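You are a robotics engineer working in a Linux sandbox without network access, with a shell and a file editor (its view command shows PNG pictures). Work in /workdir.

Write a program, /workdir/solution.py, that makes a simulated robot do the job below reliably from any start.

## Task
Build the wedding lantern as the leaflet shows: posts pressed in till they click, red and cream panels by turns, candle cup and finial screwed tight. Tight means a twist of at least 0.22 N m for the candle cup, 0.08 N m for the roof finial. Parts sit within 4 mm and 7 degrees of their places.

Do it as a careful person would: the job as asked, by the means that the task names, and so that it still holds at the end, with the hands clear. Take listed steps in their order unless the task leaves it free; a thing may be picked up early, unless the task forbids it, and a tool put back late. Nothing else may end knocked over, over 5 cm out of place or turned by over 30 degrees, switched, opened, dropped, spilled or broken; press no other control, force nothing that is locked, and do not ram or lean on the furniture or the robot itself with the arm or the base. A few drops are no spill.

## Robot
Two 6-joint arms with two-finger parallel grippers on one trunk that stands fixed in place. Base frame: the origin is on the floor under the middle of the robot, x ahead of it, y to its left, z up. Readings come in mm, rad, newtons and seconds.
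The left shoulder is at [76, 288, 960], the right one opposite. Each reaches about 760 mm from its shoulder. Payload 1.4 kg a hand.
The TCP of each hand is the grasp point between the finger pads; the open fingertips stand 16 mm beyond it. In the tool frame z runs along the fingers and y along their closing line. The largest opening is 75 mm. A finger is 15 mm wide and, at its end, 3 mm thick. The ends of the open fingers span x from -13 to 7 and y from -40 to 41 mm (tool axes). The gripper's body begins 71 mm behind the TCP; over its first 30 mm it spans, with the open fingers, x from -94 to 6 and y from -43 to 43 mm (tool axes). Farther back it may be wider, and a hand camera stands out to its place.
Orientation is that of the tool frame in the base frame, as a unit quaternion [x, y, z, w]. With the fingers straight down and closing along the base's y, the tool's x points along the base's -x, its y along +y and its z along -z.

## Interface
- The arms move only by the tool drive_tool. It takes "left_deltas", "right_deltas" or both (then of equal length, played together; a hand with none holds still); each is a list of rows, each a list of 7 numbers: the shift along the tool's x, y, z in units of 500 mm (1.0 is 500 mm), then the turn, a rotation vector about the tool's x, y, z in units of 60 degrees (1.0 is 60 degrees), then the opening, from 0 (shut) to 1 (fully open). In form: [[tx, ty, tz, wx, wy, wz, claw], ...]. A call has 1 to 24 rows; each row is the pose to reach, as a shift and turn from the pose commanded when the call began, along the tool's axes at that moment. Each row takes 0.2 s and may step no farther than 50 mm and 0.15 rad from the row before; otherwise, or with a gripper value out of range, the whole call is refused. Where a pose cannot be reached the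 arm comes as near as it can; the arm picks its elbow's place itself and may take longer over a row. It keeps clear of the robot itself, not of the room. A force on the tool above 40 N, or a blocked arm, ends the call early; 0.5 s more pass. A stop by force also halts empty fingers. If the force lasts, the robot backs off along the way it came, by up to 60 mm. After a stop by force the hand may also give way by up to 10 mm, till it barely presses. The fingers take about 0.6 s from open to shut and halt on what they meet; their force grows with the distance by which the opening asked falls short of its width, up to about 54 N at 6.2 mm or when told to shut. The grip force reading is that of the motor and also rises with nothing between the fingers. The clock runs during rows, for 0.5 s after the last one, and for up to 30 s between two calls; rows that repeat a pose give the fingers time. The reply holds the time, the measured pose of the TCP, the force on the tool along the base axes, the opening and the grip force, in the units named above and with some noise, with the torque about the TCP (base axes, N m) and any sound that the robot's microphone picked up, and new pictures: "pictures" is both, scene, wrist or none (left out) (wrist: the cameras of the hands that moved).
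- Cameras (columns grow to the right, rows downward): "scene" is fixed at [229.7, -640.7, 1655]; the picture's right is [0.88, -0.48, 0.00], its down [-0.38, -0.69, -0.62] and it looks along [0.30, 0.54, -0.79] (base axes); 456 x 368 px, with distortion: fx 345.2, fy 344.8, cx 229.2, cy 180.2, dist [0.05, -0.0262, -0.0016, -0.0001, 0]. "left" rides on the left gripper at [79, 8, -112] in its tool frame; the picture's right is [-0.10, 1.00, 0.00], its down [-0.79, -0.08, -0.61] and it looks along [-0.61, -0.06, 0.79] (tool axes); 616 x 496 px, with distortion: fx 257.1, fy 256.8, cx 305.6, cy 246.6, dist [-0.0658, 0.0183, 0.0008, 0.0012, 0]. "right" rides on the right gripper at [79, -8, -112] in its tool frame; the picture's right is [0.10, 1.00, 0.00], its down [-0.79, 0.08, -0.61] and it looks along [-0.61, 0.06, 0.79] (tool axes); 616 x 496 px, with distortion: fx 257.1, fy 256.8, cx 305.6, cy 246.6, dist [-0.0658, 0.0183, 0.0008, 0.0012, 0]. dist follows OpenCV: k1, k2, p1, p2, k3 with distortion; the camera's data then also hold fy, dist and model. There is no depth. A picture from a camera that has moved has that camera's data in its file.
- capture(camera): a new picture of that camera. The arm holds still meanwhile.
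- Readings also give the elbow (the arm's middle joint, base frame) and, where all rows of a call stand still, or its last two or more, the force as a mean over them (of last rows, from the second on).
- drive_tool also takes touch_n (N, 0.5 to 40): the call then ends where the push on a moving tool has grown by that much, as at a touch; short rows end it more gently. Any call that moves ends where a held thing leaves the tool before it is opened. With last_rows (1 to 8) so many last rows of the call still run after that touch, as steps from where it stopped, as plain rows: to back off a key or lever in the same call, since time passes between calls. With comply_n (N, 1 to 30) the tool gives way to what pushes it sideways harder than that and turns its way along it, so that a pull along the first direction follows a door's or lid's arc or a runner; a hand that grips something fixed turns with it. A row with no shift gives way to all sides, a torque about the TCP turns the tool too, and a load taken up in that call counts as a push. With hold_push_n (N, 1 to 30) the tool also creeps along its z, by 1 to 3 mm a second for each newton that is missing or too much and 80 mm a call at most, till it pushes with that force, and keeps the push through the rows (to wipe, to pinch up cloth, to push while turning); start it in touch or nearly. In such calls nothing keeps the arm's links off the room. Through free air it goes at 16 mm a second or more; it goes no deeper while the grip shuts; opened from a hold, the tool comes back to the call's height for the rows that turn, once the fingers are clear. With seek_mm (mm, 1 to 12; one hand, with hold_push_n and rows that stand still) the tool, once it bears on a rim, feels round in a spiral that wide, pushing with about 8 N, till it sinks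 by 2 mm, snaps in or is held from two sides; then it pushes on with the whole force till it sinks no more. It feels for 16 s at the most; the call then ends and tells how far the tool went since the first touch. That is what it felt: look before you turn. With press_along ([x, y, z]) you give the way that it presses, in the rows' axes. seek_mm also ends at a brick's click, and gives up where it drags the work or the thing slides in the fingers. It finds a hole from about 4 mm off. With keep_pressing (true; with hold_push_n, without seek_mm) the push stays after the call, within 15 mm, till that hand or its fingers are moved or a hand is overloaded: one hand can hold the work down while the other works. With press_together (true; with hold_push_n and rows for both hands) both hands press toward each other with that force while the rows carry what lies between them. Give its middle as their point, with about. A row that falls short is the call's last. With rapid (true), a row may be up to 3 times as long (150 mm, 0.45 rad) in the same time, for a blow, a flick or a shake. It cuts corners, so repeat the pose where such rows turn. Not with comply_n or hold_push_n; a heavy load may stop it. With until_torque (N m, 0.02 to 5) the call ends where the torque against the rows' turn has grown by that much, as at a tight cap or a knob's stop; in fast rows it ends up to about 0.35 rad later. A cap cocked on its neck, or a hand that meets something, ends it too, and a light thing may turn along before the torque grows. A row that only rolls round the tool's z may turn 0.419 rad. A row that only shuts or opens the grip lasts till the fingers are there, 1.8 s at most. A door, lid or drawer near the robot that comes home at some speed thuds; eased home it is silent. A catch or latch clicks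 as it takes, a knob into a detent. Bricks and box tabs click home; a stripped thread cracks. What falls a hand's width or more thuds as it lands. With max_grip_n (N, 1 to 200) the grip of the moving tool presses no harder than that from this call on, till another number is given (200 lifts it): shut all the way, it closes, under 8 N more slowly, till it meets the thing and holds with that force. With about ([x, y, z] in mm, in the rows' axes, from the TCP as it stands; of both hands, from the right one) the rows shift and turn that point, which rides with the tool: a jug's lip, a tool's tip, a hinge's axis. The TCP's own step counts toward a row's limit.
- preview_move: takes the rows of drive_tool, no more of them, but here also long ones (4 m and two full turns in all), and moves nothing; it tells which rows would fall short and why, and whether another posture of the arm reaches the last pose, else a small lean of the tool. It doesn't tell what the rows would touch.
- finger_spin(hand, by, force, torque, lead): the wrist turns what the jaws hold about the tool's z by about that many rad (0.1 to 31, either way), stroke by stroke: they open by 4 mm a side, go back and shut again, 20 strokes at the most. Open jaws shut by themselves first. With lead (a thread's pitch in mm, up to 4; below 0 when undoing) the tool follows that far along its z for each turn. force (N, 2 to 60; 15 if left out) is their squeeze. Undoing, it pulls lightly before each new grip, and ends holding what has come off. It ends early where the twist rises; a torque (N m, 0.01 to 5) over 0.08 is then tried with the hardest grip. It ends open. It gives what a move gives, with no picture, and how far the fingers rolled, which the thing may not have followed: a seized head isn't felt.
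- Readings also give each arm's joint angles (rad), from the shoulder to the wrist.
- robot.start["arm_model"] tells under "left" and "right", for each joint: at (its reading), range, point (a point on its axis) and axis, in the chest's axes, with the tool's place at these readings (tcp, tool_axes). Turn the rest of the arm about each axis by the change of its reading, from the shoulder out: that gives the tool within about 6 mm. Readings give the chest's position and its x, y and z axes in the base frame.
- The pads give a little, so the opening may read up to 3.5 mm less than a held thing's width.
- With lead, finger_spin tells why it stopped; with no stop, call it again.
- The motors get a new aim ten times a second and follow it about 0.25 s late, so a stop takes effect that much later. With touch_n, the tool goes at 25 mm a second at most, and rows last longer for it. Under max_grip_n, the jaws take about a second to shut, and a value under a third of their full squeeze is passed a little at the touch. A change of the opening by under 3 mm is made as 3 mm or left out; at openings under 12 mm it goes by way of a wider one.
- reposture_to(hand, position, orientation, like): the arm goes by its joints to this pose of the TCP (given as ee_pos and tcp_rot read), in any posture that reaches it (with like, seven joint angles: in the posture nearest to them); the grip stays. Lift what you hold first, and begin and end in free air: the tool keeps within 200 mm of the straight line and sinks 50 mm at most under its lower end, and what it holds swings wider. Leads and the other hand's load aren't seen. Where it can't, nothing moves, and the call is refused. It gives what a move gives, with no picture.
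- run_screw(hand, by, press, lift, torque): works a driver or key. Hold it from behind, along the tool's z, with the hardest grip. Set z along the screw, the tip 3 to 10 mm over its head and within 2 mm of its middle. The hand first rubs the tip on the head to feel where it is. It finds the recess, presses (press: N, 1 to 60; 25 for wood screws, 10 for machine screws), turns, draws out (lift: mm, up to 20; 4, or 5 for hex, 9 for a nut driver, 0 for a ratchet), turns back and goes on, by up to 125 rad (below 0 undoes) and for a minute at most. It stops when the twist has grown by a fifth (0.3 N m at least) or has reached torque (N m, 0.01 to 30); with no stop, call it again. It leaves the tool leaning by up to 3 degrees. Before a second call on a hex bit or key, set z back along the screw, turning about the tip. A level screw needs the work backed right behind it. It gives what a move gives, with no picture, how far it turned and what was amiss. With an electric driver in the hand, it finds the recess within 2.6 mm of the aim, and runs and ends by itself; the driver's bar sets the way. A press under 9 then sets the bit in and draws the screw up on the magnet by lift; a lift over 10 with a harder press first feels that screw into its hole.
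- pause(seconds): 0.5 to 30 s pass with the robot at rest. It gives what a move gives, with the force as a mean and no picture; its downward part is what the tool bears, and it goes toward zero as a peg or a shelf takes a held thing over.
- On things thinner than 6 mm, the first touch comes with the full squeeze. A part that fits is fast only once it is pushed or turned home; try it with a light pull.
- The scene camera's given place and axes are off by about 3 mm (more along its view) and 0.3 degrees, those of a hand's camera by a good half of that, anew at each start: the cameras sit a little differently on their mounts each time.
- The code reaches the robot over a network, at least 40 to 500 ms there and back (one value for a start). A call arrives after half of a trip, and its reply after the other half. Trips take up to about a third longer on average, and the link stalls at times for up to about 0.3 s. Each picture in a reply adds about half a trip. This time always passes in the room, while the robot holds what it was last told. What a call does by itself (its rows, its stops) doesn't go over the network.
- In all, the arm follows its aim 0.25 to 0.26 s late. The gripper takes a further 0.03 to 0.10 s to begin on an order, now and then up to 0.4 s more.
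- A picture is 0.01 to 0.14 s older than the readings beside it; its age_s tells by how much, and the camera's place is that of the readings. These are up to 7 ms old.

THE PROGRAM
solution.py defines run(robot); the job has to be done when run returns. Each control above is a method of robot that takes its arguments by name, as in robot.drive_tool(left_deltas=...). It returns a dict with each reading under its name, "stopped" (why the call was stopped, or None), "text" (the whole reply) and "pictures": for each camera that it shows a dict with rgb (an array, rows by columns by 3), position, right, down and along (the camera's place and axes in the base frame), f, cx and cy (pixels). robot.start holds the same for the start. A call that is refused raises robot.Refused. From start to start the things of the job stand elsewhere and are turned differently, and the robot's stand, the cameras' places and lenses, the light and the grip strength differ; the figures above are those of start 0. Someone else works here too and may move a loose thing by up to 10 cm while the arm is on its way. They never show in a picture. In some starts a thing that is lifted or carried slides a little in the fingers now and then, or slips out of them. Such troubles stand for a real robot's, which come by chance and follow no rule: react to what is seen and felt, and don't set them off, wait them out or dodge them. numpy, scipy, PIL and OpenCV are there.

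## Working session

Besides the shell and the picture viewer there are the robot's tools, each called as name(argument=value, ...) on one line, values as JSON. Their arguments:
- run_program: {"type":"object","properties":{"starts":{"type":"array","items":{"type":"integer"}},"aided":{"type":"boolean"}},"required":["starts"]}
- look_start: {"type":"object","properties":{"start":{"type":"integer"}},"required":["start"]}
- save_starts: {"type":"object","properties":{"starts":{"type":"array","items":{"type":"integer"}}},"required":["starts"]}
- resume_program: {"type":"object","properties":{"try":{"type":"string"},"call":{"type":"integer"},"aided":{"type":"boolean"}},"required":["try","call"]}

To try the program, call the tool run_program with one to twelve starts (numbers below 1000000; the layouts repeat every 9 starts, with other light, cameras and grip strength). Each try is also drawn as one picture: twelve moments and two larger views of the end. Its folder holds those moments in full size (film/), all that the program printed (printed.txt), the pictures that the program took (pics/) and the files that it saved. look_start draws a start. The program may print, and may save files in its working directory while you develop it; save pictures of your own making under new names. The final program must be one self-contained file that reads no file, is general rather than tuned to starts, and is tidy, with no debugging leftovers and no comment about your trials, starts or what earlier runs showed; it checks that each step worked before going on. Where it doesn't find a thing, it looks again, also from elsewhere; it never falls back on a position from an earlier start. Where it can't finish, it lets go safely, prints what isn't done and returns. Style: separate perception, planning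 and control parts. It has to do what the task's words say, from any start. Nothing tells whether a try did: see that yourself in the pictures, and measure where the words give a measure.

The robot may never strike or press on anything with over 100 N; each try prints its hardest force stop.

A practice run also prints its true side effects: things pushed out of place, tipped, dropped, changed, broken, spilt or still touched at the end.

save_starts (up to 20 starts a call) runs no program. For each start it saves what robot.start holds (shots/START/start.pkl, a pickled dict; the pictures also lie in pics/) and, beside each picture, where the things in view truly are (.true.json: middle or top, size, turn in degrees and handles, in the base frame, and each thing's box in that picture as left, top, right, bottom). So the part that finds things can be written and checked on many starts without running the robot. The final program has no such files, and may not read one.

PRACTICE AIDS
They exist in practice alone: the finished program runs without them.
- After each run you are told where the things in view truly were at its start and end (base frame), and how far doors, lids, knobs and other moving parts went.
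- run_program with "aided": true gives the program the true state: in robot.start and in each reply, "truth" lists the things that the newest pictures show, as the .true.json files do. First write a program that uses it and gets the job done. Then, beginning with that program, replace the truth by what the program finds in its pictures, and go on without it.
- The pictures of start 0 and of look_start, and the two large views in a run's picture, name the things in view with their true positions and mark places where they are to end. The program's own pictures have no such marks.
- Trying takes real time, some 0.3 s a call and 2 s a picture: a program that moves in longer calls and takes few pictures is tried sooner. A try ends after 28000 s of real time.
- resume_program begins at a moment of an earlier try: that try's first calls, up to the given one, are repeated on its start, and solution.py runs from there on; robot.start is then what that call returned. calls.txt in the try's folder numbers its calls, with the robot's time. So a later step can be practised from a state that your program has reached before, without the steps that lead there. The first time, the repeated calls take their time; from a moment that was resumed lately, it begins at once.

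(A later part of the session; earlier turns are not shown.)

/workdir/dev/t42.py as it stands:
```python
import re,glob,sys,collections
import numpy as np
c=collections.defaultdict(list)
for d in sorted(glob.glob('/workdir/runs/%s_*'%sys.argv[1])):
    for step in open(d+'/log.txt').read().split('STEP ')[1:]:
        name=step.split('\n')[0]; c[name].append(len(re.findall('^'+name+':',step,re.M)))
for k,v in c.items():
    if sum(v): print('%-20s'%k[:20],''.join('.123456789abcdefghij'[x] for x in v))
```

run_program(starts=[84,87,96,97,98,99,100,101,102,103], aided=true)

```text
start 84: the program ran to its end; ended at 1437 s after 903 calls; force stops 0; side effects: none; picture: runs/035_start84/film.png
truly, at the start (base frame, mm): lantern deck middle [499.0, 119.0, 756.0], turned -108.0 degrees; battery candle middle [461.0, -57.0, 768.0], turned -100.0 degrees; wedding panel middle [548.0, -308.0, 803.0], turned -122.0 degrees; blossom panel middle [463.0, -446.0, 803.0], turned -122.0 degrees; wedding panel middle [520.0, -354.0, 803.0], turned -122.0 degrees; blossom panel middle [434.0, -492.0, 803.0], turned -122.0 degrees; wedding panel middle [491.0, -400.0, 803.0], turned -122.0 degrees; blossom panel middle [406.0, -538.0, 803.0], turned -122.0 degrees; lantern crown middle [535.0, 305.0, 748.0], turned -93.0 degrees; lantern roof middle [685.0, 157.0, 772.0], turned -100.0 degrees; candle cup middle [465.0, -1.0, 754.0], turned -86.0 degrees; lantern post middle [608.0, -346.0, 818.0], turned -122.0 degrees; lantern post middle [580.0, -391.0, 818.0], turned -122.0 degrees; lantern post middle [552.0, -437.0, 818.0], turned -122.0 degrees; lantern post middle [523.0, -483.0, 818.0], turned -122.0 degrees; lantern post middle [495.0, -529.0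, 818.0], turned -122.0 degrees
truly, at the end (base frame, mm): lantern deck middle [497.0, -105.0, 786.0], turned -154.0 degrees; wedding panel middle [550.0, -109.0, 833.0], turned -4.0 degrees; blossom panel middle [519.0, -150.0, 833.0], turned -64.0 degrees; wedding panel middle [470.0, -144.0, 833.0], turned -124.0 degrees; blossom panel middle [525.0, -64.0, 833.0], turned -124.0 degrees; wedding panel middle [474.0, -58.0, 833.0], turned -64.0 degrees; blossom panel middle [447.0, -102.0, 833.0], turned -4.0 degrees; lantern crown middle [497.0, -105.0, 901.0], turned -155.0 degrees; lantern roof middle [497.0, -105.0, 933.0], turned -157.0 degrees; candle cup middle [497.0, -105.0, 817.0], turned -127.0 degrees; lantern post middle [545.0, -138.0, 841.0], turned -94.0 degrees; lantern post middle [501.0, -48.0, 841.0], turned -75.0 degrees; lantern post middle [493.0, -163.0, 841.0], turned -84.0 degrees; lantern post middle [449.0, -73.0, 841.0], turned -64.0 degrees; lantern post middle [445.0, -131.0, 841.0], turned -64.0 degrees; roof finial middle [497.0, -105.0, 974.0], turned -57.0 degrees

start 87: the simulator could not run this start; take another

start 96: the program ran to its end; ended at 1445 s after 932 calls; force stops 0; side effects: none; picture: runs/035_start96/film.png
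truly, at the start (base frame, mm): lantern deck middle [530.0, 160.0, 756.0], turned -100.0 degrees; battery candle middle [463.0, -132.0, 768.0], turned -93.0 degrees; wedding panel middle [467.0, -233.0, 803.0], turned -100.0 degrees; blossom panel middle [439.0, -393.0, 803.0], turned -100.0 degrees; wedding panel middle [457.0, -287.0, 803.0], turned -100.0 degrees; blossom panel middle [430.0, -446.0, 803.0], turned -100.0 degrees; wedding panel middle [448.0, -340.0, 803.0], turned -100.0 degrees; blossom panel middle [420.0, -499.0, 803.0], turned -100.0 degrees; lantern crown middle [551.0, 350.0, 748.0], turned -101.0 degrees; lantern roof middle [714.0, 213.0, 772.0], turned -92.0 degrees; candle cup middle [491.0, 22.0, 754.0], turned -110.0 degrees; lantern post middle [537.0, -246.0, 818.0], turned -100.0 degrees; lantern post middle [527.0, -299.0, 818.0], turned -100.0 degrees; lantern post middle [518.0, -352.0, 818.0], turned -100.0 degrees; lantern post middle [509.0, -405.0, 818.0], turned -100.0 degrees; lantern post middle [500.0, -459.0, 818.0], turned -100.0 degrees
truly, at the end (base frame, mm): lantern deck middle [473.0, -93.0, 786.0], turned -92.0 degrees; wedding panel middle [523.0, -95.0, 833.0], turned -2.0 degrees; blossom panel middle [497.0, -138.0, 833.0], turned -62.0 degrees; wedding panel middle [448.0, -133.0, 833.0], turned -122.0 degrees; blossom panel middle [419.0, -91.0, 833.0], turned -2.0 degrees; lantern crown middle [473.0, -93.0, 901.0], turned -153.0 degrees; lantern roof middle [473.0, -93.0, 933.0], turned -155.0 degrees; candle cup middle [472.0, -92.0, 817.0], turned -141.0 degrees; lantern post middle [522.0, -124.0, 841.0], turned -82.0 degrees; lantern post middle [471.0, -151.0, 841.0], turned -72.0 degrees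; lantern post middle [424.0, -62.0, 841.0], turned -42.0 degrees; lantern post middle [422.0, -120.0, 841.0], turned -43.0 degrees; roof finial middle [473.0, -93.0, 974.0], turned -99.0 degrees; panel rack middle [471.0, -371.0, 753.0], turned -100.0 degrees; lantern foot middle [472.0, -92.0, 776.0], turned -96.0 degrees

start 97: the program ran to its end; ended at 1538 s after 885 calls; force stops 0; side effects: none; picture: runs/035_start97/film.png
truly, at the start (base frame, mm): lantern deck middle [505.0, 165.0, 756.0], turned -95.0 degrees; battery candle middle [466.0, -32.0, 768.0], turned -92.0 degrees; wedding panel middle [530.0, -177.0, 803.0], turned -116.0 degrees; blossom panel middle [459.0, -322.0, 803.0], turned -116.0 degrees; wedding panel middle [506.0, -225.0, 803.0], turned -116.0 degrees; blossom panel middle [436.0, -371.0, 803.0], turned -116.0 degrees; wedding panel middle [483.0, -274.0, 803.0], turned -116.0 degrees; blossom panel middle [412.0, -420.0, 803.0], turned -116.0 degrees; lantern crown middle [513.0, 353.0, 748.0], turned -99.0 degrees; lantern roof middle [685.0, 207.0, 772.0], turned -94.0 degrees; candle cup middle [464.0, 31.0, 754.0], turned -70.0 degrees; lantern post middle [594.0, -208.0, 818.0], turned -116.0 degrees; lantern post middle [570.0, -256.0, 818.0], turned -116.0 degrees; lantern post middle [547.0, -305.0, 818.0], turned -116.0 degrees; lantern post middle [523.0, -353.0, 818.0], turned -116.0 degrees; lantern post middle [500.0, -402.0, 818.0], turned -116.0 degrees
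truly, at the end (base frame, mm): lantern deck middle [455.0, -34.0, 786.0], turned -84.0 degrees; wedding panel middle [505.0, -28.0, 833.0], turned 6.0 degrees; blossom panel middle [485.0, -74.0, 833.0], turned -54.0 degrees; wedding panel middle [435.0, -79.0, 833.0], turned -114.0 degrees; blossom panel middle [475.0, 9.0, 833.0], turned -114.0 degrees; wedding panel middle [428.0, 5.0, 833.0], turned -54.0 degrees; blossom panel middle [408.0, -38.0, 833.0], turned 6.0 degrees; lantern crown middle [455.0, -34.0, 901.0], turned -145.0 degrees; lantern roof middle [455.0, -34.0, 933.0], turned -147.0 degrees; candle cup middle [456.0, -33.0, 817.0], turned -124.0 degrees; lantern post middle [502.0, 0.0, 841.0], turned -75.0 degrees; lantern post middle [508.0, -57.0, 841.0], turned -94.0 degrees; lantern post middle [461.0, -91.0, 841.0], turned -84.0 degrees; lantern post middle [402.0, -10.0, 841.0], turned -55.0 degrees; lantern post middle [408.0, -67.0, 841.0], turned -65.0 degrees; roof finial middle [455.0, -34.0, 974.0], turned -104.0 degrees

start 98: the program ran to its end; ended at 1574 s after 982 calls; force stops 0; side effects: none; picture: runs/035_start98/film.png
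truly, at the start (base frame, mm): lantern deck middle [491.0, 201.0, 756.0], turned -94.0 degrees; battery candle middle [461.0, -7.0, 768.0], turned -109.0 degrees; wedding panel middle [502.0, -159.0, 803.0], turned -93.0 degrees; blossom panel middle [492.0, -321.0, 803.0], turned -93.0 degrees; wedding panel middle [498.0, -213.0, 803.0], turned -93.0 degrees; blossom panel middle [489.0, -375.0, 803.0], turned -93.0 degrees; wedding panel middle [495.0, -267.0, 803.0], turned -93.0 degrees; blossom panel middle [485.0, -429.0, 803.0], turned -93.0 degrees; lantern crown middle [529.0, 404.0, 748.0], turned -90.0 degrees; lantern roof middle [742.0, 285.0, 772.0], turned -64.0 degrees; candle cup middle [476.0, 74.0, 754.0], turned -81.0 degrees; lantern post middle [572.0, -163.0, 818.0], turned -93.0 degrees; lantern post middle [569.0, -217.0, 818.0], turned -93.0 degrees; lantern post middle [566.0, -271.0, 818.0], turned -93.0 degrees; lantern post middle [563.0, -325.0, 818.0], turned -93.0 degrees; lantern post middle [560.0, -379.0, 818.0], turned -93.0 degrees
truly, at the end (base frame, mm): lantern deck middle [456.0, -40.0, 786.0], turned -87.0 degrees; wedding panel middle [507.0, -37.0, 833.0], turned 3.0 degrees; blossom panel middle [486.0, -84.0, 833.0], turned -57.0 degrees; wedding panel middle [434.0, -84.0, 833.0], turned -117.0 degrees; blossom panel middle [480.0, 8.0, 833.0], turned -117.0 degrees; blossom panel middle [405.0, -42.0, 833.0], turned 3.0 degrees; lantern crown middle [456.0, -40.0, 901.0], turned 152.0 degrees; lantern roof middle [456.0, -40.0, 933.0], turned -90.0 degrees; candle cup middle [457.0, -39.0, 817.0], turned -87.0 degrees; lantern post middle [508.0, -66.0, 841.0], turned -69.0 degrees; lantern post middle [405.0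, -13.0, 841.0], turned -47.0 degrees; lantern post middle [459.0, -97.0, 841.0], turned -67.0 degrees; lantern post middle [408.0, -71.0, 841.0], turned -47.0 degrees; roof finial middle [456.0, -40.0, 974.0], turned -53.0 degrees; panel rack middle [521.0, -296.0, 753.0], turned -93.0 degrees; lantern foot middle [457.0, -39.0, 776.0], turned -90.0 degrees

start 99: the program ran to its end; ended at 1459 s after 921 calls; force stops 0; side effects: none; picture: runs/035_start99/film.png
truly, at the start (base frame, mm): lantern deck middle [533.0, 154.0, 756.0], turned -98.0 degrees; battery candle middle [460.0, -56.0, 768.0], turned -119.0 degrees; wedding panel middle [477.0, -225.0, 803.0], turned -90.0 degrees; blossom panel middle [476.0, -387.0, 803.0], turned -90.0 degrees; wedding panel middle [477.0, -279.0, 803.0], turned -90.0 degrees; blossom panel middle [476.0, -441.0, 803.0], turned -90.0 degrees; wedding panel middle [476.0, -333.0, 803.0], turned -90.0 degrees; blossom panel middle [475.0, -495.0, 803.0], turned -90.0 degrees; lantern crown middle [661.0, 361.0, 748.0], turned -98.0 degrees; lantern roof middle [696.0, 180.0, 772.0], turned -96.0 degrees; candle cup middle [493.0, 36.0, 754.0], turned -108.0 degrees; lantern post middle [548.0, -226.0, 818.0], turned -90.0 degrees; lantern post middle [548.0, -280.0, 818.0], turned -90.0 degrees; lantern post middle [547.0, -334.0, 818.0], turned -90.0 degrees; lantern post middle [547.0, -388.0, 818.0], turned -90.0 degrees; lantern post middle [547.0, -442.0, 818.0], turned -90.0 degrees
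truly, at the end (base frame, mm): lantern deck middle [488.0, -80.0, 786.0], turned -93.0 degrees; wedding panel middle [541.0, -82.0, 833.0], turned -3.0 degrees; blossom panel middle [509.0, -122.0, 833.0], turned -63.0 degrees; wedding panel middle [460.0, -122.0, 833.0], turned -123.0 degrees; blossom panel middle [513.0, -41.0, 833.0], turned -123.0 degrees; wedding panel middle [465.0, -35.0, 833.0], turned -63.0 degrees; blossom panel middle [438.0, -78.0, 833.0], turned -3.0 degrees; lantern crown middle [488.0, -80.0, 901.0], turned -154.0 degrees; lantern roof middle [488.0, -80.0, 933.0], turned -156.0 degrees; lantern post middle [536.0, -111.0, 841.0], turned -62.0 degrees; lantern post middle [439.0, -48.0, 841.0], turned -43.0 degrees; lantern post middle [485.0, -138.0, 841.0], turned -53.0 degrees; lantern post middle [436.0, -106.0, 841.0], turned -43.0 degrees; roof finial middle [488.0, -80.0, 974.0], turned -83.0 degrees; panel rack middle [504.0, -360.0, 753.0], turned -90.0 degrees; lantern foot middle [488.0, -80.0, 776.0], turned -97.0 degrees

start 100: the program ran to its end; ended at 1905 s after 973 calls; force stops 0; side effects: none; picture: runs/035_start100/film.png
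truly, at the start (base frame, mm): lantern deck middle [561.0, 153.0, 756.0], turned -98.0 degrees; battery candle middle [491.0, -55.0, 768.0], turned -98.0 degrees; wedding panel middle [497.0, -194.0, 803.0], turned -103.0 degrees; blossom panel middle [461.0, -351.0, 803.0], turned -103.0 degrees; wedding panel middle [485.0, -246.0, 803.0], turned -103.0 degrees; blossom panel middle [449.0, -404.0, 803.0], turned -103.0 degrees; wedding panel middle [473.0, -299.0, 803.0], turned -103.0 degrees; blossom panel middle [436.0, -457.0, 803.0], turned -103.0 degrees; lantern crown middle [623.0, 361.0, 748.0], turned -122.0 degrees; lantern roof middle [719.0, 133.0, 772.0], turned -97.0 degrees; candle cup middle [482.0, 8.0, 754.0], turned -101.0 degrees; lantern post middle [567.0, -210.0, 818.0], turned -103.0 degrees; lantern post middle [554.0, -262.0, 818.0], turned -103.0 degrees; lantern post middle [542.0, -315.0, 818.0], turned -103.0 degrees; lantern post middle [530.0, -367.0, 818.0], turned -103.0 degrees; lantern post middle [518.0, -420.0, 818.0], turned -103.0 degrees
truly, at the end (base frame, mm): lantern deck middle [492.0, -93.0, 786.0], turned -93.0 degrees; wedding panel middle [545.0, -96.0, 833.0], turned -3.0 degrees; blossom panel middle [515.0, -138.0, 833.0], turned -63.0 degrees; wedding panel middle [464.0, -135.0, 833.0], turned -123.0 degrees; blossom panel middle [442.0, -90.0, 833.0], turned -3.0 degrees; lantern crown middle [492.0, -93.0, 901.0], turned -154.0 degrees; lantern roof middle [492.0, -93.0, 933.0], turned -157.0 degrees; candle cup middle [491.0, -93.0, 817.0], turned -114.0 degrees; lantern post middle [540.0, -125.0, 841.0], turned -93.0 degrees; lantern post middle [489.0, -151.0, 841.0], turned -73.0 degrees;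 lantern post middle [443.0, -61.0, 841.0], turned -63.0 degrees; lantern post middle [440.0, -119.0, 841.0], turned -53.0 degrees; roof finial middle [492.0, -93.0, 974.0], turned -97.0 degrees; panel rack middle [494.0, -331.0, 753.0], turned -103.0 degrees; lantern foot middle [491.0, -93.0, 776.0], turned -98.0 degrees

start 101: the program ran to its end; ended at 1625 s after 858 calls; force stops 0; side effects: none; picture: runs/035_start101/film.png
truly, at the start (base frame, mm): lantern deck middle [486.0, 120.0, 756.0], turned -97.0 degrees; battery candle middle [584.0, 36.0, 768.0], turned -113.0 degrees; wedding panel middle [440.0, -194.0, 803.0], turned -91.0 degrees; blossom panel middle [439.0, -356.0, 803.0], turned -91.0 degrees; wedding panel middle [440.0, -248.0, 803.0], turned -91.0 degrees; blossom panel middle [438.0, -410.0, 803.0], turned -91.0 degrees; wedding panel middle [439.0, -302.0, 803.0], turned -91.0 degrees; blossom panel middle [438.0, -464.0, 803.0], turned -91.0 degrees; lantern crown middle [529.0, 313.0, 748.0], turned -109.0 degrees; lantern roof middle [686.0, 192.0, 772.0], turned -99.0 degrees; candle cup middle [424.0, 10.0, 754.0], turned -104.0 degrees; lantern post middle [511.0, -194.0, 818.0], turned -91.0 degrees; lantern post middle [511.0, -248.0, 818.0], turned -91.0 degrees; lantern post middle [510.0, -302.0, 818.0], turned -91.0 degrees; lantern post middle [510.0, -356.0, 818.0], turned -91.0 degrees; lantern post middle [509.0, -410.0, 818.0], turned -91.0 degrees
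truly, at the end (base frame, mm): lantern deck middle [452.0, -61.0, 786.0], turned -155.0 degrees; blossom panel middle [475.0, -109.0, 833.0], turned -65.0 degrees; wedding panel middle [421.0, -105.0, 833.0], turned -125.0 degrees; wedding panel middle [432.0, -19.0, 833.0], turned -65.0 degrees; blossom panel middle [400.0, -57.0, 833.0], turned -5.0 degrees; lantern crown middle [452.0, -61.0, 901.0], turned 145.0 degrees; lantern roof middle [452.0, -61.0, 933.0], turned -158.0 degrees; lantern post middle [504.0, -36.0, 841.0], turned -55.0 degrees; lantern post middle [456.0, -3.0, 841.0], turned -55.0 degrees; lantern post middle [499.0, -94.0, 841.0], turned -74.0 degrees; lantern post middle [404.0, -28.0, 841.0], turned -44.0 degrees; lantern post middle [447.0, -119.0, 841.0], turned -54.0 degrees; lantern post middle [399.0, -86.0, 841.0], turned -45.0 degrees; roof finial middle [452.0, -61.0, 974.0], turned -101.0 degrees; panel rack middle [467.0, -329.0, 753.0], turned -91.0 degrees; lantern foot middle [452.0, -61.0, 776.0], turned -106.0 degrees

start 102: the program ran to its end; ended at 1592 s after 955 calls; force stops 0; side effects: none; picture: runs/035_start102/film.png
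truly, at the start (base frame, mm): lantern deck middle [499.0, 120.0, 756.0], turned -108.0 degrees; battery candle middle [461.0, -57.0, 768.0], turned -100.0 degrees; wedding panel middle [548.0, -308.0, 803.0], turned -122.0 degrees; blossom panel middle [463.0, -446.0, 803.0], turned -122.0 degrees; wedding panel middle [520.0, -354.0, 803.0], turned -122.0 degrees; blossom panel middle [435.0, -492.0, 803.0], turned -122.0 degrees; wedding panel middle [491.0, -400.0, 803.0], turned -122.0 degrees; blossom panel middle [406.0, -538.0, 803.0], turned -122.0 degrees; lantern crown middle [535.0, 305.0, 748.0], turned -93.0 degrees; lantern roof middle [685.0, 157.0, 772.0], turned -100.0 degrees; candle cup middle [465.0, -1.0, 754.0], turned -86.0 degrees; lantern post middle [609.0, -345.0, 818.0], turned -122.0 degrees; lantern post middle [580.0, -391.0, 818.0], turned -122.0 degrees; lantern post middle [552.0, -437.0, 818.0], turned -122.0 degrees; lantern post middle [523.0, -483.0, 818.0], turned -122.0 degrees; lantern post middle [495.0, -529.0, 818.0], turned -122.0 degrees
truly, at the end (base frame, mm): lantern deck middle [492.0, -105.0, 786.0], turned -153.0 degrees; wedding panel middle [542.0, -108.0, 833.0], turned -3.0 degrees; blossom panel middle [515.0, -150.0, 833.0], turned -63.0 degrees; wedding panel middle [467.0, -145.0, 833.0], turned -123.0 degrees; wedding panel middle [468.0, -58.0, 833.0], turned -63.0 degrees; blossom panel middle [442.0, -103.0, 833.0], turned -3.0 degrees; lantern crown middle [492.0, -105.0, 901.0], turned -154.0 degrees; lantern roof middle [492.0, -105.0, 933.0], turned -156.0 degrees; candle cup middle [491.0, -105.0, 817.0], turned -124.0 degrees; lantern post middle [541.0, -137.0, 841.0], turned -92.0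 degrees; lantern post middle [495.0, -47.0, 841.0], turned -74.0 degrees; lantern post middle [489.0, -163.0, 841.0], turned -83.0 degrees; lantern post middle [443.0, -74.0, 841.0], turned -63.0 degrees; lantern post middle [440.0, -132.0, 841.0], turned -62.0 degrees; roof finial middle [492.0, -105.0, 974.0], turned -56.0 degrees; panel rack middle [501.0, -438.0, 753.0], turned -122.0 degrees

start 103: the program ran to its end; ended at 1456 s after 885 calls; force stops 0; side effects: none; picture: runs/035_start103/film.png
truly, at the start (base frame, mm): lantern deck middle [506.0, 119.0, 756.0], turned -87.0 degrees; battery candle middle [453.0, -72.0, 768.0], turned -114.0 degrees; wedding panel middle [482.0, -224.0, 803.0], turned -111.0 degrees; blossom panel middle [424.0, -375.0, 803.0], turned -111.0 degrees; wedding panel middle [462.0, -275.0, 803.0], turned -111.0 degrees; blossom panel middle [404.0, -426.0, 803.0], turned -111.0 degrees; wedding panel middle [443.0, -325.0, 803.0], turned -111.0 degrees; blossom panel middle [385.0, -476.0, 803.0], turned -111.0 degrees; lantern crown middle [546.0, 323.0, 748.0], turned -112.0 degrees; lantern roof middle [722.0, 147.0, 772.0], turned -76.0 degrees; candle cup middle [461.0, -2.0, 754.0], turned -83.0 degrees; lantern post middle [548.0, -250.0, 818.0], turned -111.0 degrees; lantern post middle [529.0, -300.0, 818.0], turned -111.0 degrees; lantern post middle [509.0, -350.0, 818.0], turned -111.0 degrees; lantern post middle [490.0, -401.0, 818.0], turned -111.0 degrees; lantern post middle [471.0, -451.0, 818.0], turned -111.0 degrees
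truly, at the end (base frame, mm): lantern deck middle [467.0, -68.0, 786.0], turned -96.0 degrees; blossom panel middle [489.0, -117.0, 833.0], turned -66.0 degrees; wedding panel middle [439.0, -107.0, 833.0], turned -126.0 degrees; wedding panel middle [447.0, -22.0, 833.0], turned -66.0 degrees; blossom panel middle [418.0, -62.0, 833.0], turned -6.0 degrees; lantern crown middle [467.0, -68.0, 901.0], turned -157.0 degrees; lantern roof middle [467.0, -68.0, 933.0], turned -100.0 degrees; lantern post middle [520.0, -45.0, 841.0], turned -66.0 degrees; lantern post middle [474.0, -10.0, 841.0], turned -76.0 degrees; lantern post middle [514.0, -102.0, 841.0], turned -76.0 degrees; lantern post middle [421.0, -33.0, 841.0], turned -67.0 degrees; lantern post middle [461.0, -125.0, 841.0], turned -66.0 degrees; lantern post middle [414.0, -91.0, 841.0], turned -67.0 degrees; roof finial middle [467.0, -68.0, 974.0], turned -100.0 degrees; panel rack middle [459.0, -360.0, 753.0], turned -111.0 degrees; lantern foot middle [468.0, -68.0, 776.0], turned -106.0 degrees
```

```bash
cd /workdir/dev; ls ../runs | tail -15; OMP_NUM_THREADS=1 python3 t42.py 035; for d in ../runs/035_*; do echo == $d; grep -E 'twist|resisted' $d/log.txt | tail -30 | cut -c1-140 | tail -8; tail -3 $d/printed.txt | cut -c1-200; done
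```

```text
034_start91
034_start92
034_start93
034_start94
034_start95
035_start100
035_start101
035_start102
035_start103
035_start84
035_start87
035_start96
035_start97
035_start98
035_start99
the candle           1.1...1...
bringing the lantern .....c....
post 2               1.1...1.1
post 3               .......11
post 4               ...1...1.
post 5               .......1.
post 6               .....1...
red panel 1          .1..1....
red panel 3          1........
the crown            ..1......
== ../runs/035_start100
      twist 0.07 [-0.02, 0.03, 0.05] [1.6 0.4 3.5]
      twist 0.10 [-0.04, -0.07, 0.08] [ 0.5 -0.1  4.7]
      twist 0.09 [-0.04, -0.03, 0.09] [-2.1 -1.3  1.6]
      twist 0.11 [0.02, 0.1, 0.1] [1.9 0.5 2.7]
      twist 0.15 [0.11, 0.17, 0.16] [5.  0.4 2.3]
      twist 0.19 [0.04, -0.1, 0.22] [-4.9 -2.9 -0.6]
      twist 0.17 [0.1, -0.02, 0.18] [2.1 0.5 1.5]
      twist 0.35 [0.09, -0.04, 0.43] [-5.1 -3.3 -0.4]
== ../runs/035_start101
      twist 0.08 [-0.05, -0.1, 0.07] [-2.8 -1.5  0.9]
      twist 0.11 [-0.03, 0.02, 0.13] [4.7 2.5 3.5]
      twist 0.15 [-0.03, -0.03, 0.15] [3.1 2.3 5.2]
      twist 0.15 [-0.06, 0.02, 0.17] [1.3 0.6 3.8]
      twist 0.18 [0.07, -0.03, 0.19] [-0.8 -1.   2.1]
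      twist 0.20 [0.06, -0.05, 0.2] [-3.1 -2.3  0. ]
      twist 0.24 [0.07, -0.04, 0.27] [-3.8 -3.1 -0.1]
      twist 0.33 [0.09, -0.02, 0.39] [-5.  -4.   0.2]
== ../runs/035_start102
      twist 0.06 [-0.03, -0.11, 0.06] [1.7 0.1 4.9]
      twist 0.09 [-0.06, -0.06, 0.1] [2.6 0.2 3.7]
      twist 0.13 [-0.05, -0.04, 0.15] [2.5 0.9 4.4]
      twist 0.13 [-0.09, -0.03, 0.14] [-2.9 -2.3  1.9]
      twist 0.15 [-0.01, 0.13, 0.17] [3.9 1.9 5.9]
      twist 0.20 [0.08, 0.19, 0.25] [3.6 1.4 5. ]
      twist 0.18 [0.07, -0.01, 0.2] [-1.3 -0.2  1.9]
      twist 0.31 [0.07, 0.04, 0.36] [-4.9 -2.2  0.4]
== ../runs/035_start103
      twist 0.09 [-0.07, 0.05, 0.08] [4.7 1.1 4.4]
      twist 0.13 [-0.01, -0.16, 0.13] [-2.9 -2.   3.1]
      twist 0.15 [0.01, -0.12, 0.16] [-2.4 -0.8  2. ]
      twist 0.15 [0.0, -0.04, 0.14] [-0.1 -0.4  3.8]
      twist 0.20 [-0.06, 0.04, 0.21] [3.3 1.9 5.4]
      twist 0.17 [-0.02, -0.08, 0.17] [-3.3 -2.4 -0.1]
      twist 0.21 [0.04, -0.06, 0.24] [-4.4 -2.2 -0.2]
      twist 0.26 [0.01, -0.04, 0.27] [-2.6 -1.   0.1]
== ../runs/035_start84
      twist 0.09 [-0.03, -0.08, 0.11] [4.5 1.2 4.1]
      twist 0.08 [-0.01, -0.03, 0.05] [1.5 0.1 4.4]
      twist 0.09 [0.04, 0.02, 0.07] [1.9 0.2 4.2]
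      twist 0.11 [-0.06, 0.02, 0.11] [2.  0.3 4.3]
      twist 0.14 [-0.11, 0.08, 0.15] [ 2.1 -0.2  5.5]
      twist 0.20 [-0.07, 0.11, 0.24] [3.1 1.2 6.7]
      twist 0.23 [0.0, 0.1, 0.25] [-3.  -2.   2.3]
      twist 0.29 [-0.09, 0.08, 0.37] [3.6 0.9 4.1]
== ../runs/035_start87
      twist 0.00 [0.1, -0.19, 0.02] [-7.1 -4.6  1. ]
      twist 0.09 [0.24, -0.21, 0.15] [-7.7 -4.7  1.5]
      twist 0.14 [0.05, 0.18, 0.17] [-1.2 -1.7  1.6]
      twist 0.25 [0.34, -0.16, 0.39] [-9.3 -7.1  2.6]
      twist 0.32 [0.45, -0.09, 0.54] [-8.2 -8.1  2.7]
      twist 0.22 [0.04, -0.03, 0.34] [-8.  -6.6  1. ]
      twist 0.35 [0.16, 0.28, 0.47] [ 4.4 -1.8  2.5]
      twist 0.49 [0.05, 0.31, 0.65] [ 6.  -0.7  0.8]
FAILED bringing the lantern within reach
== ../runs/035_start96
      twist 0.09 [-0.07, -0.2, 0.06] [-0.5 -0.3  1.5]
      twist 0.11 [-0.08, -0.08, 0.1] [0.5 1.  0.9]
      twist 0.11 [0.0, -0.08, 0.09] [-5.6 -1.6  0.8]
      twist 0.15 [-0.01, -0.11, 0.13] [-2.7 -1.8 -0.1]
      twist 0.12 [-0.02, -0.16, 0.09] [-3.1 -0.9  0.1]
      twist 0.16 [0.03, -0.18, 0.17] [-5.  -2.1 -0.1]
      twist 0.19 [-0.02, -0.08, 0.18] [-0.3 -0.1  0.8]
      twist 0.39 [0.07, -0.08, 0.44] [-3.6 -3.  -0.4]
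== ../runs/035_start97
      twist 0.08 [-0.1, -0.04, 0.05] [3.1 1.  1.8]
      twist 0.10 [-0.1, -0.17, 0.07] [-1.9 -1.6  2.6]
      twist 0.13 [-0.14, -0.16, 0.1] [2.2 1.4 5.3]
      twist 0.14 [-0.08, 0.06, 0.09] [2.8 1.8 3.5]
      twist 0.16 [-0.08, -0.07, 0.16] [1.4 0.  3.4]
      twist 0.18 [0.01, -0.13, 0.18] [ 0.2 -0.4  1.3]
      twist 0.19 [-0.15, 0.05, 0.2] [2.5 2.1 3.6]
      twist 0.26 [-0.05, 0.04, 0.29] [2.2 1.8 5. ]
== ../runs/035_start98
      twist 0.06 [0.03, 0.0, 0.05] [5.8 2.1 3.2]
      twist 0.09 [0.08, -0.08, 0.1] [-5.8 -3.7  0. ]
      twist 0.11 [0.03, -0.05, 0.14] [-1.6 -1.6  1.4]
      twist 0.12 [0.02, -0.03, 0.13] [-1.1 -1.7  0.8]
      twist 0.15 [-0.02, 0.01, 0.2] [2.2 0.2 0.5]
      twist 0.18 [0.02, -0.08, 0.21] [ 2.   0.3 -0.6]
      twist 0.16 [0.06, -0.05, 0.19] [-2.  -1.5  0.2]
      twist 0.28 [-0.08, 0.04, 0.31] [4.9 2.5 1.7]
== ../runs/035_start99
      twist 0.08 [-0.13, -0.09, 0.09] [3.4 1.6 5.8]
      twist 0.07 [-0.05, 0.0, 0.06] [3.1 1.1 5.5]
      twist 0.09 [-0.06, 0.02, 0.08] [2.1 1.3 3.6]
      twist 0.10 [-0.08, 0.07, 0.12] [5.  2.  3.8]
      twist 0.13 [0.03, -0.02, 0.15] [-3.7 -2.1  0.4]
      twist 0.15 [0.01, 0.11, 0.19] [2.1 0.6 5.5]
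      twist 0.17 [0.02, 0.03, 0.21] [ 1.8 -0.4  4.5]
      twist 0.28 [0.21, 0.06, 0.34] [-2.2 -2.2  3.3]
```

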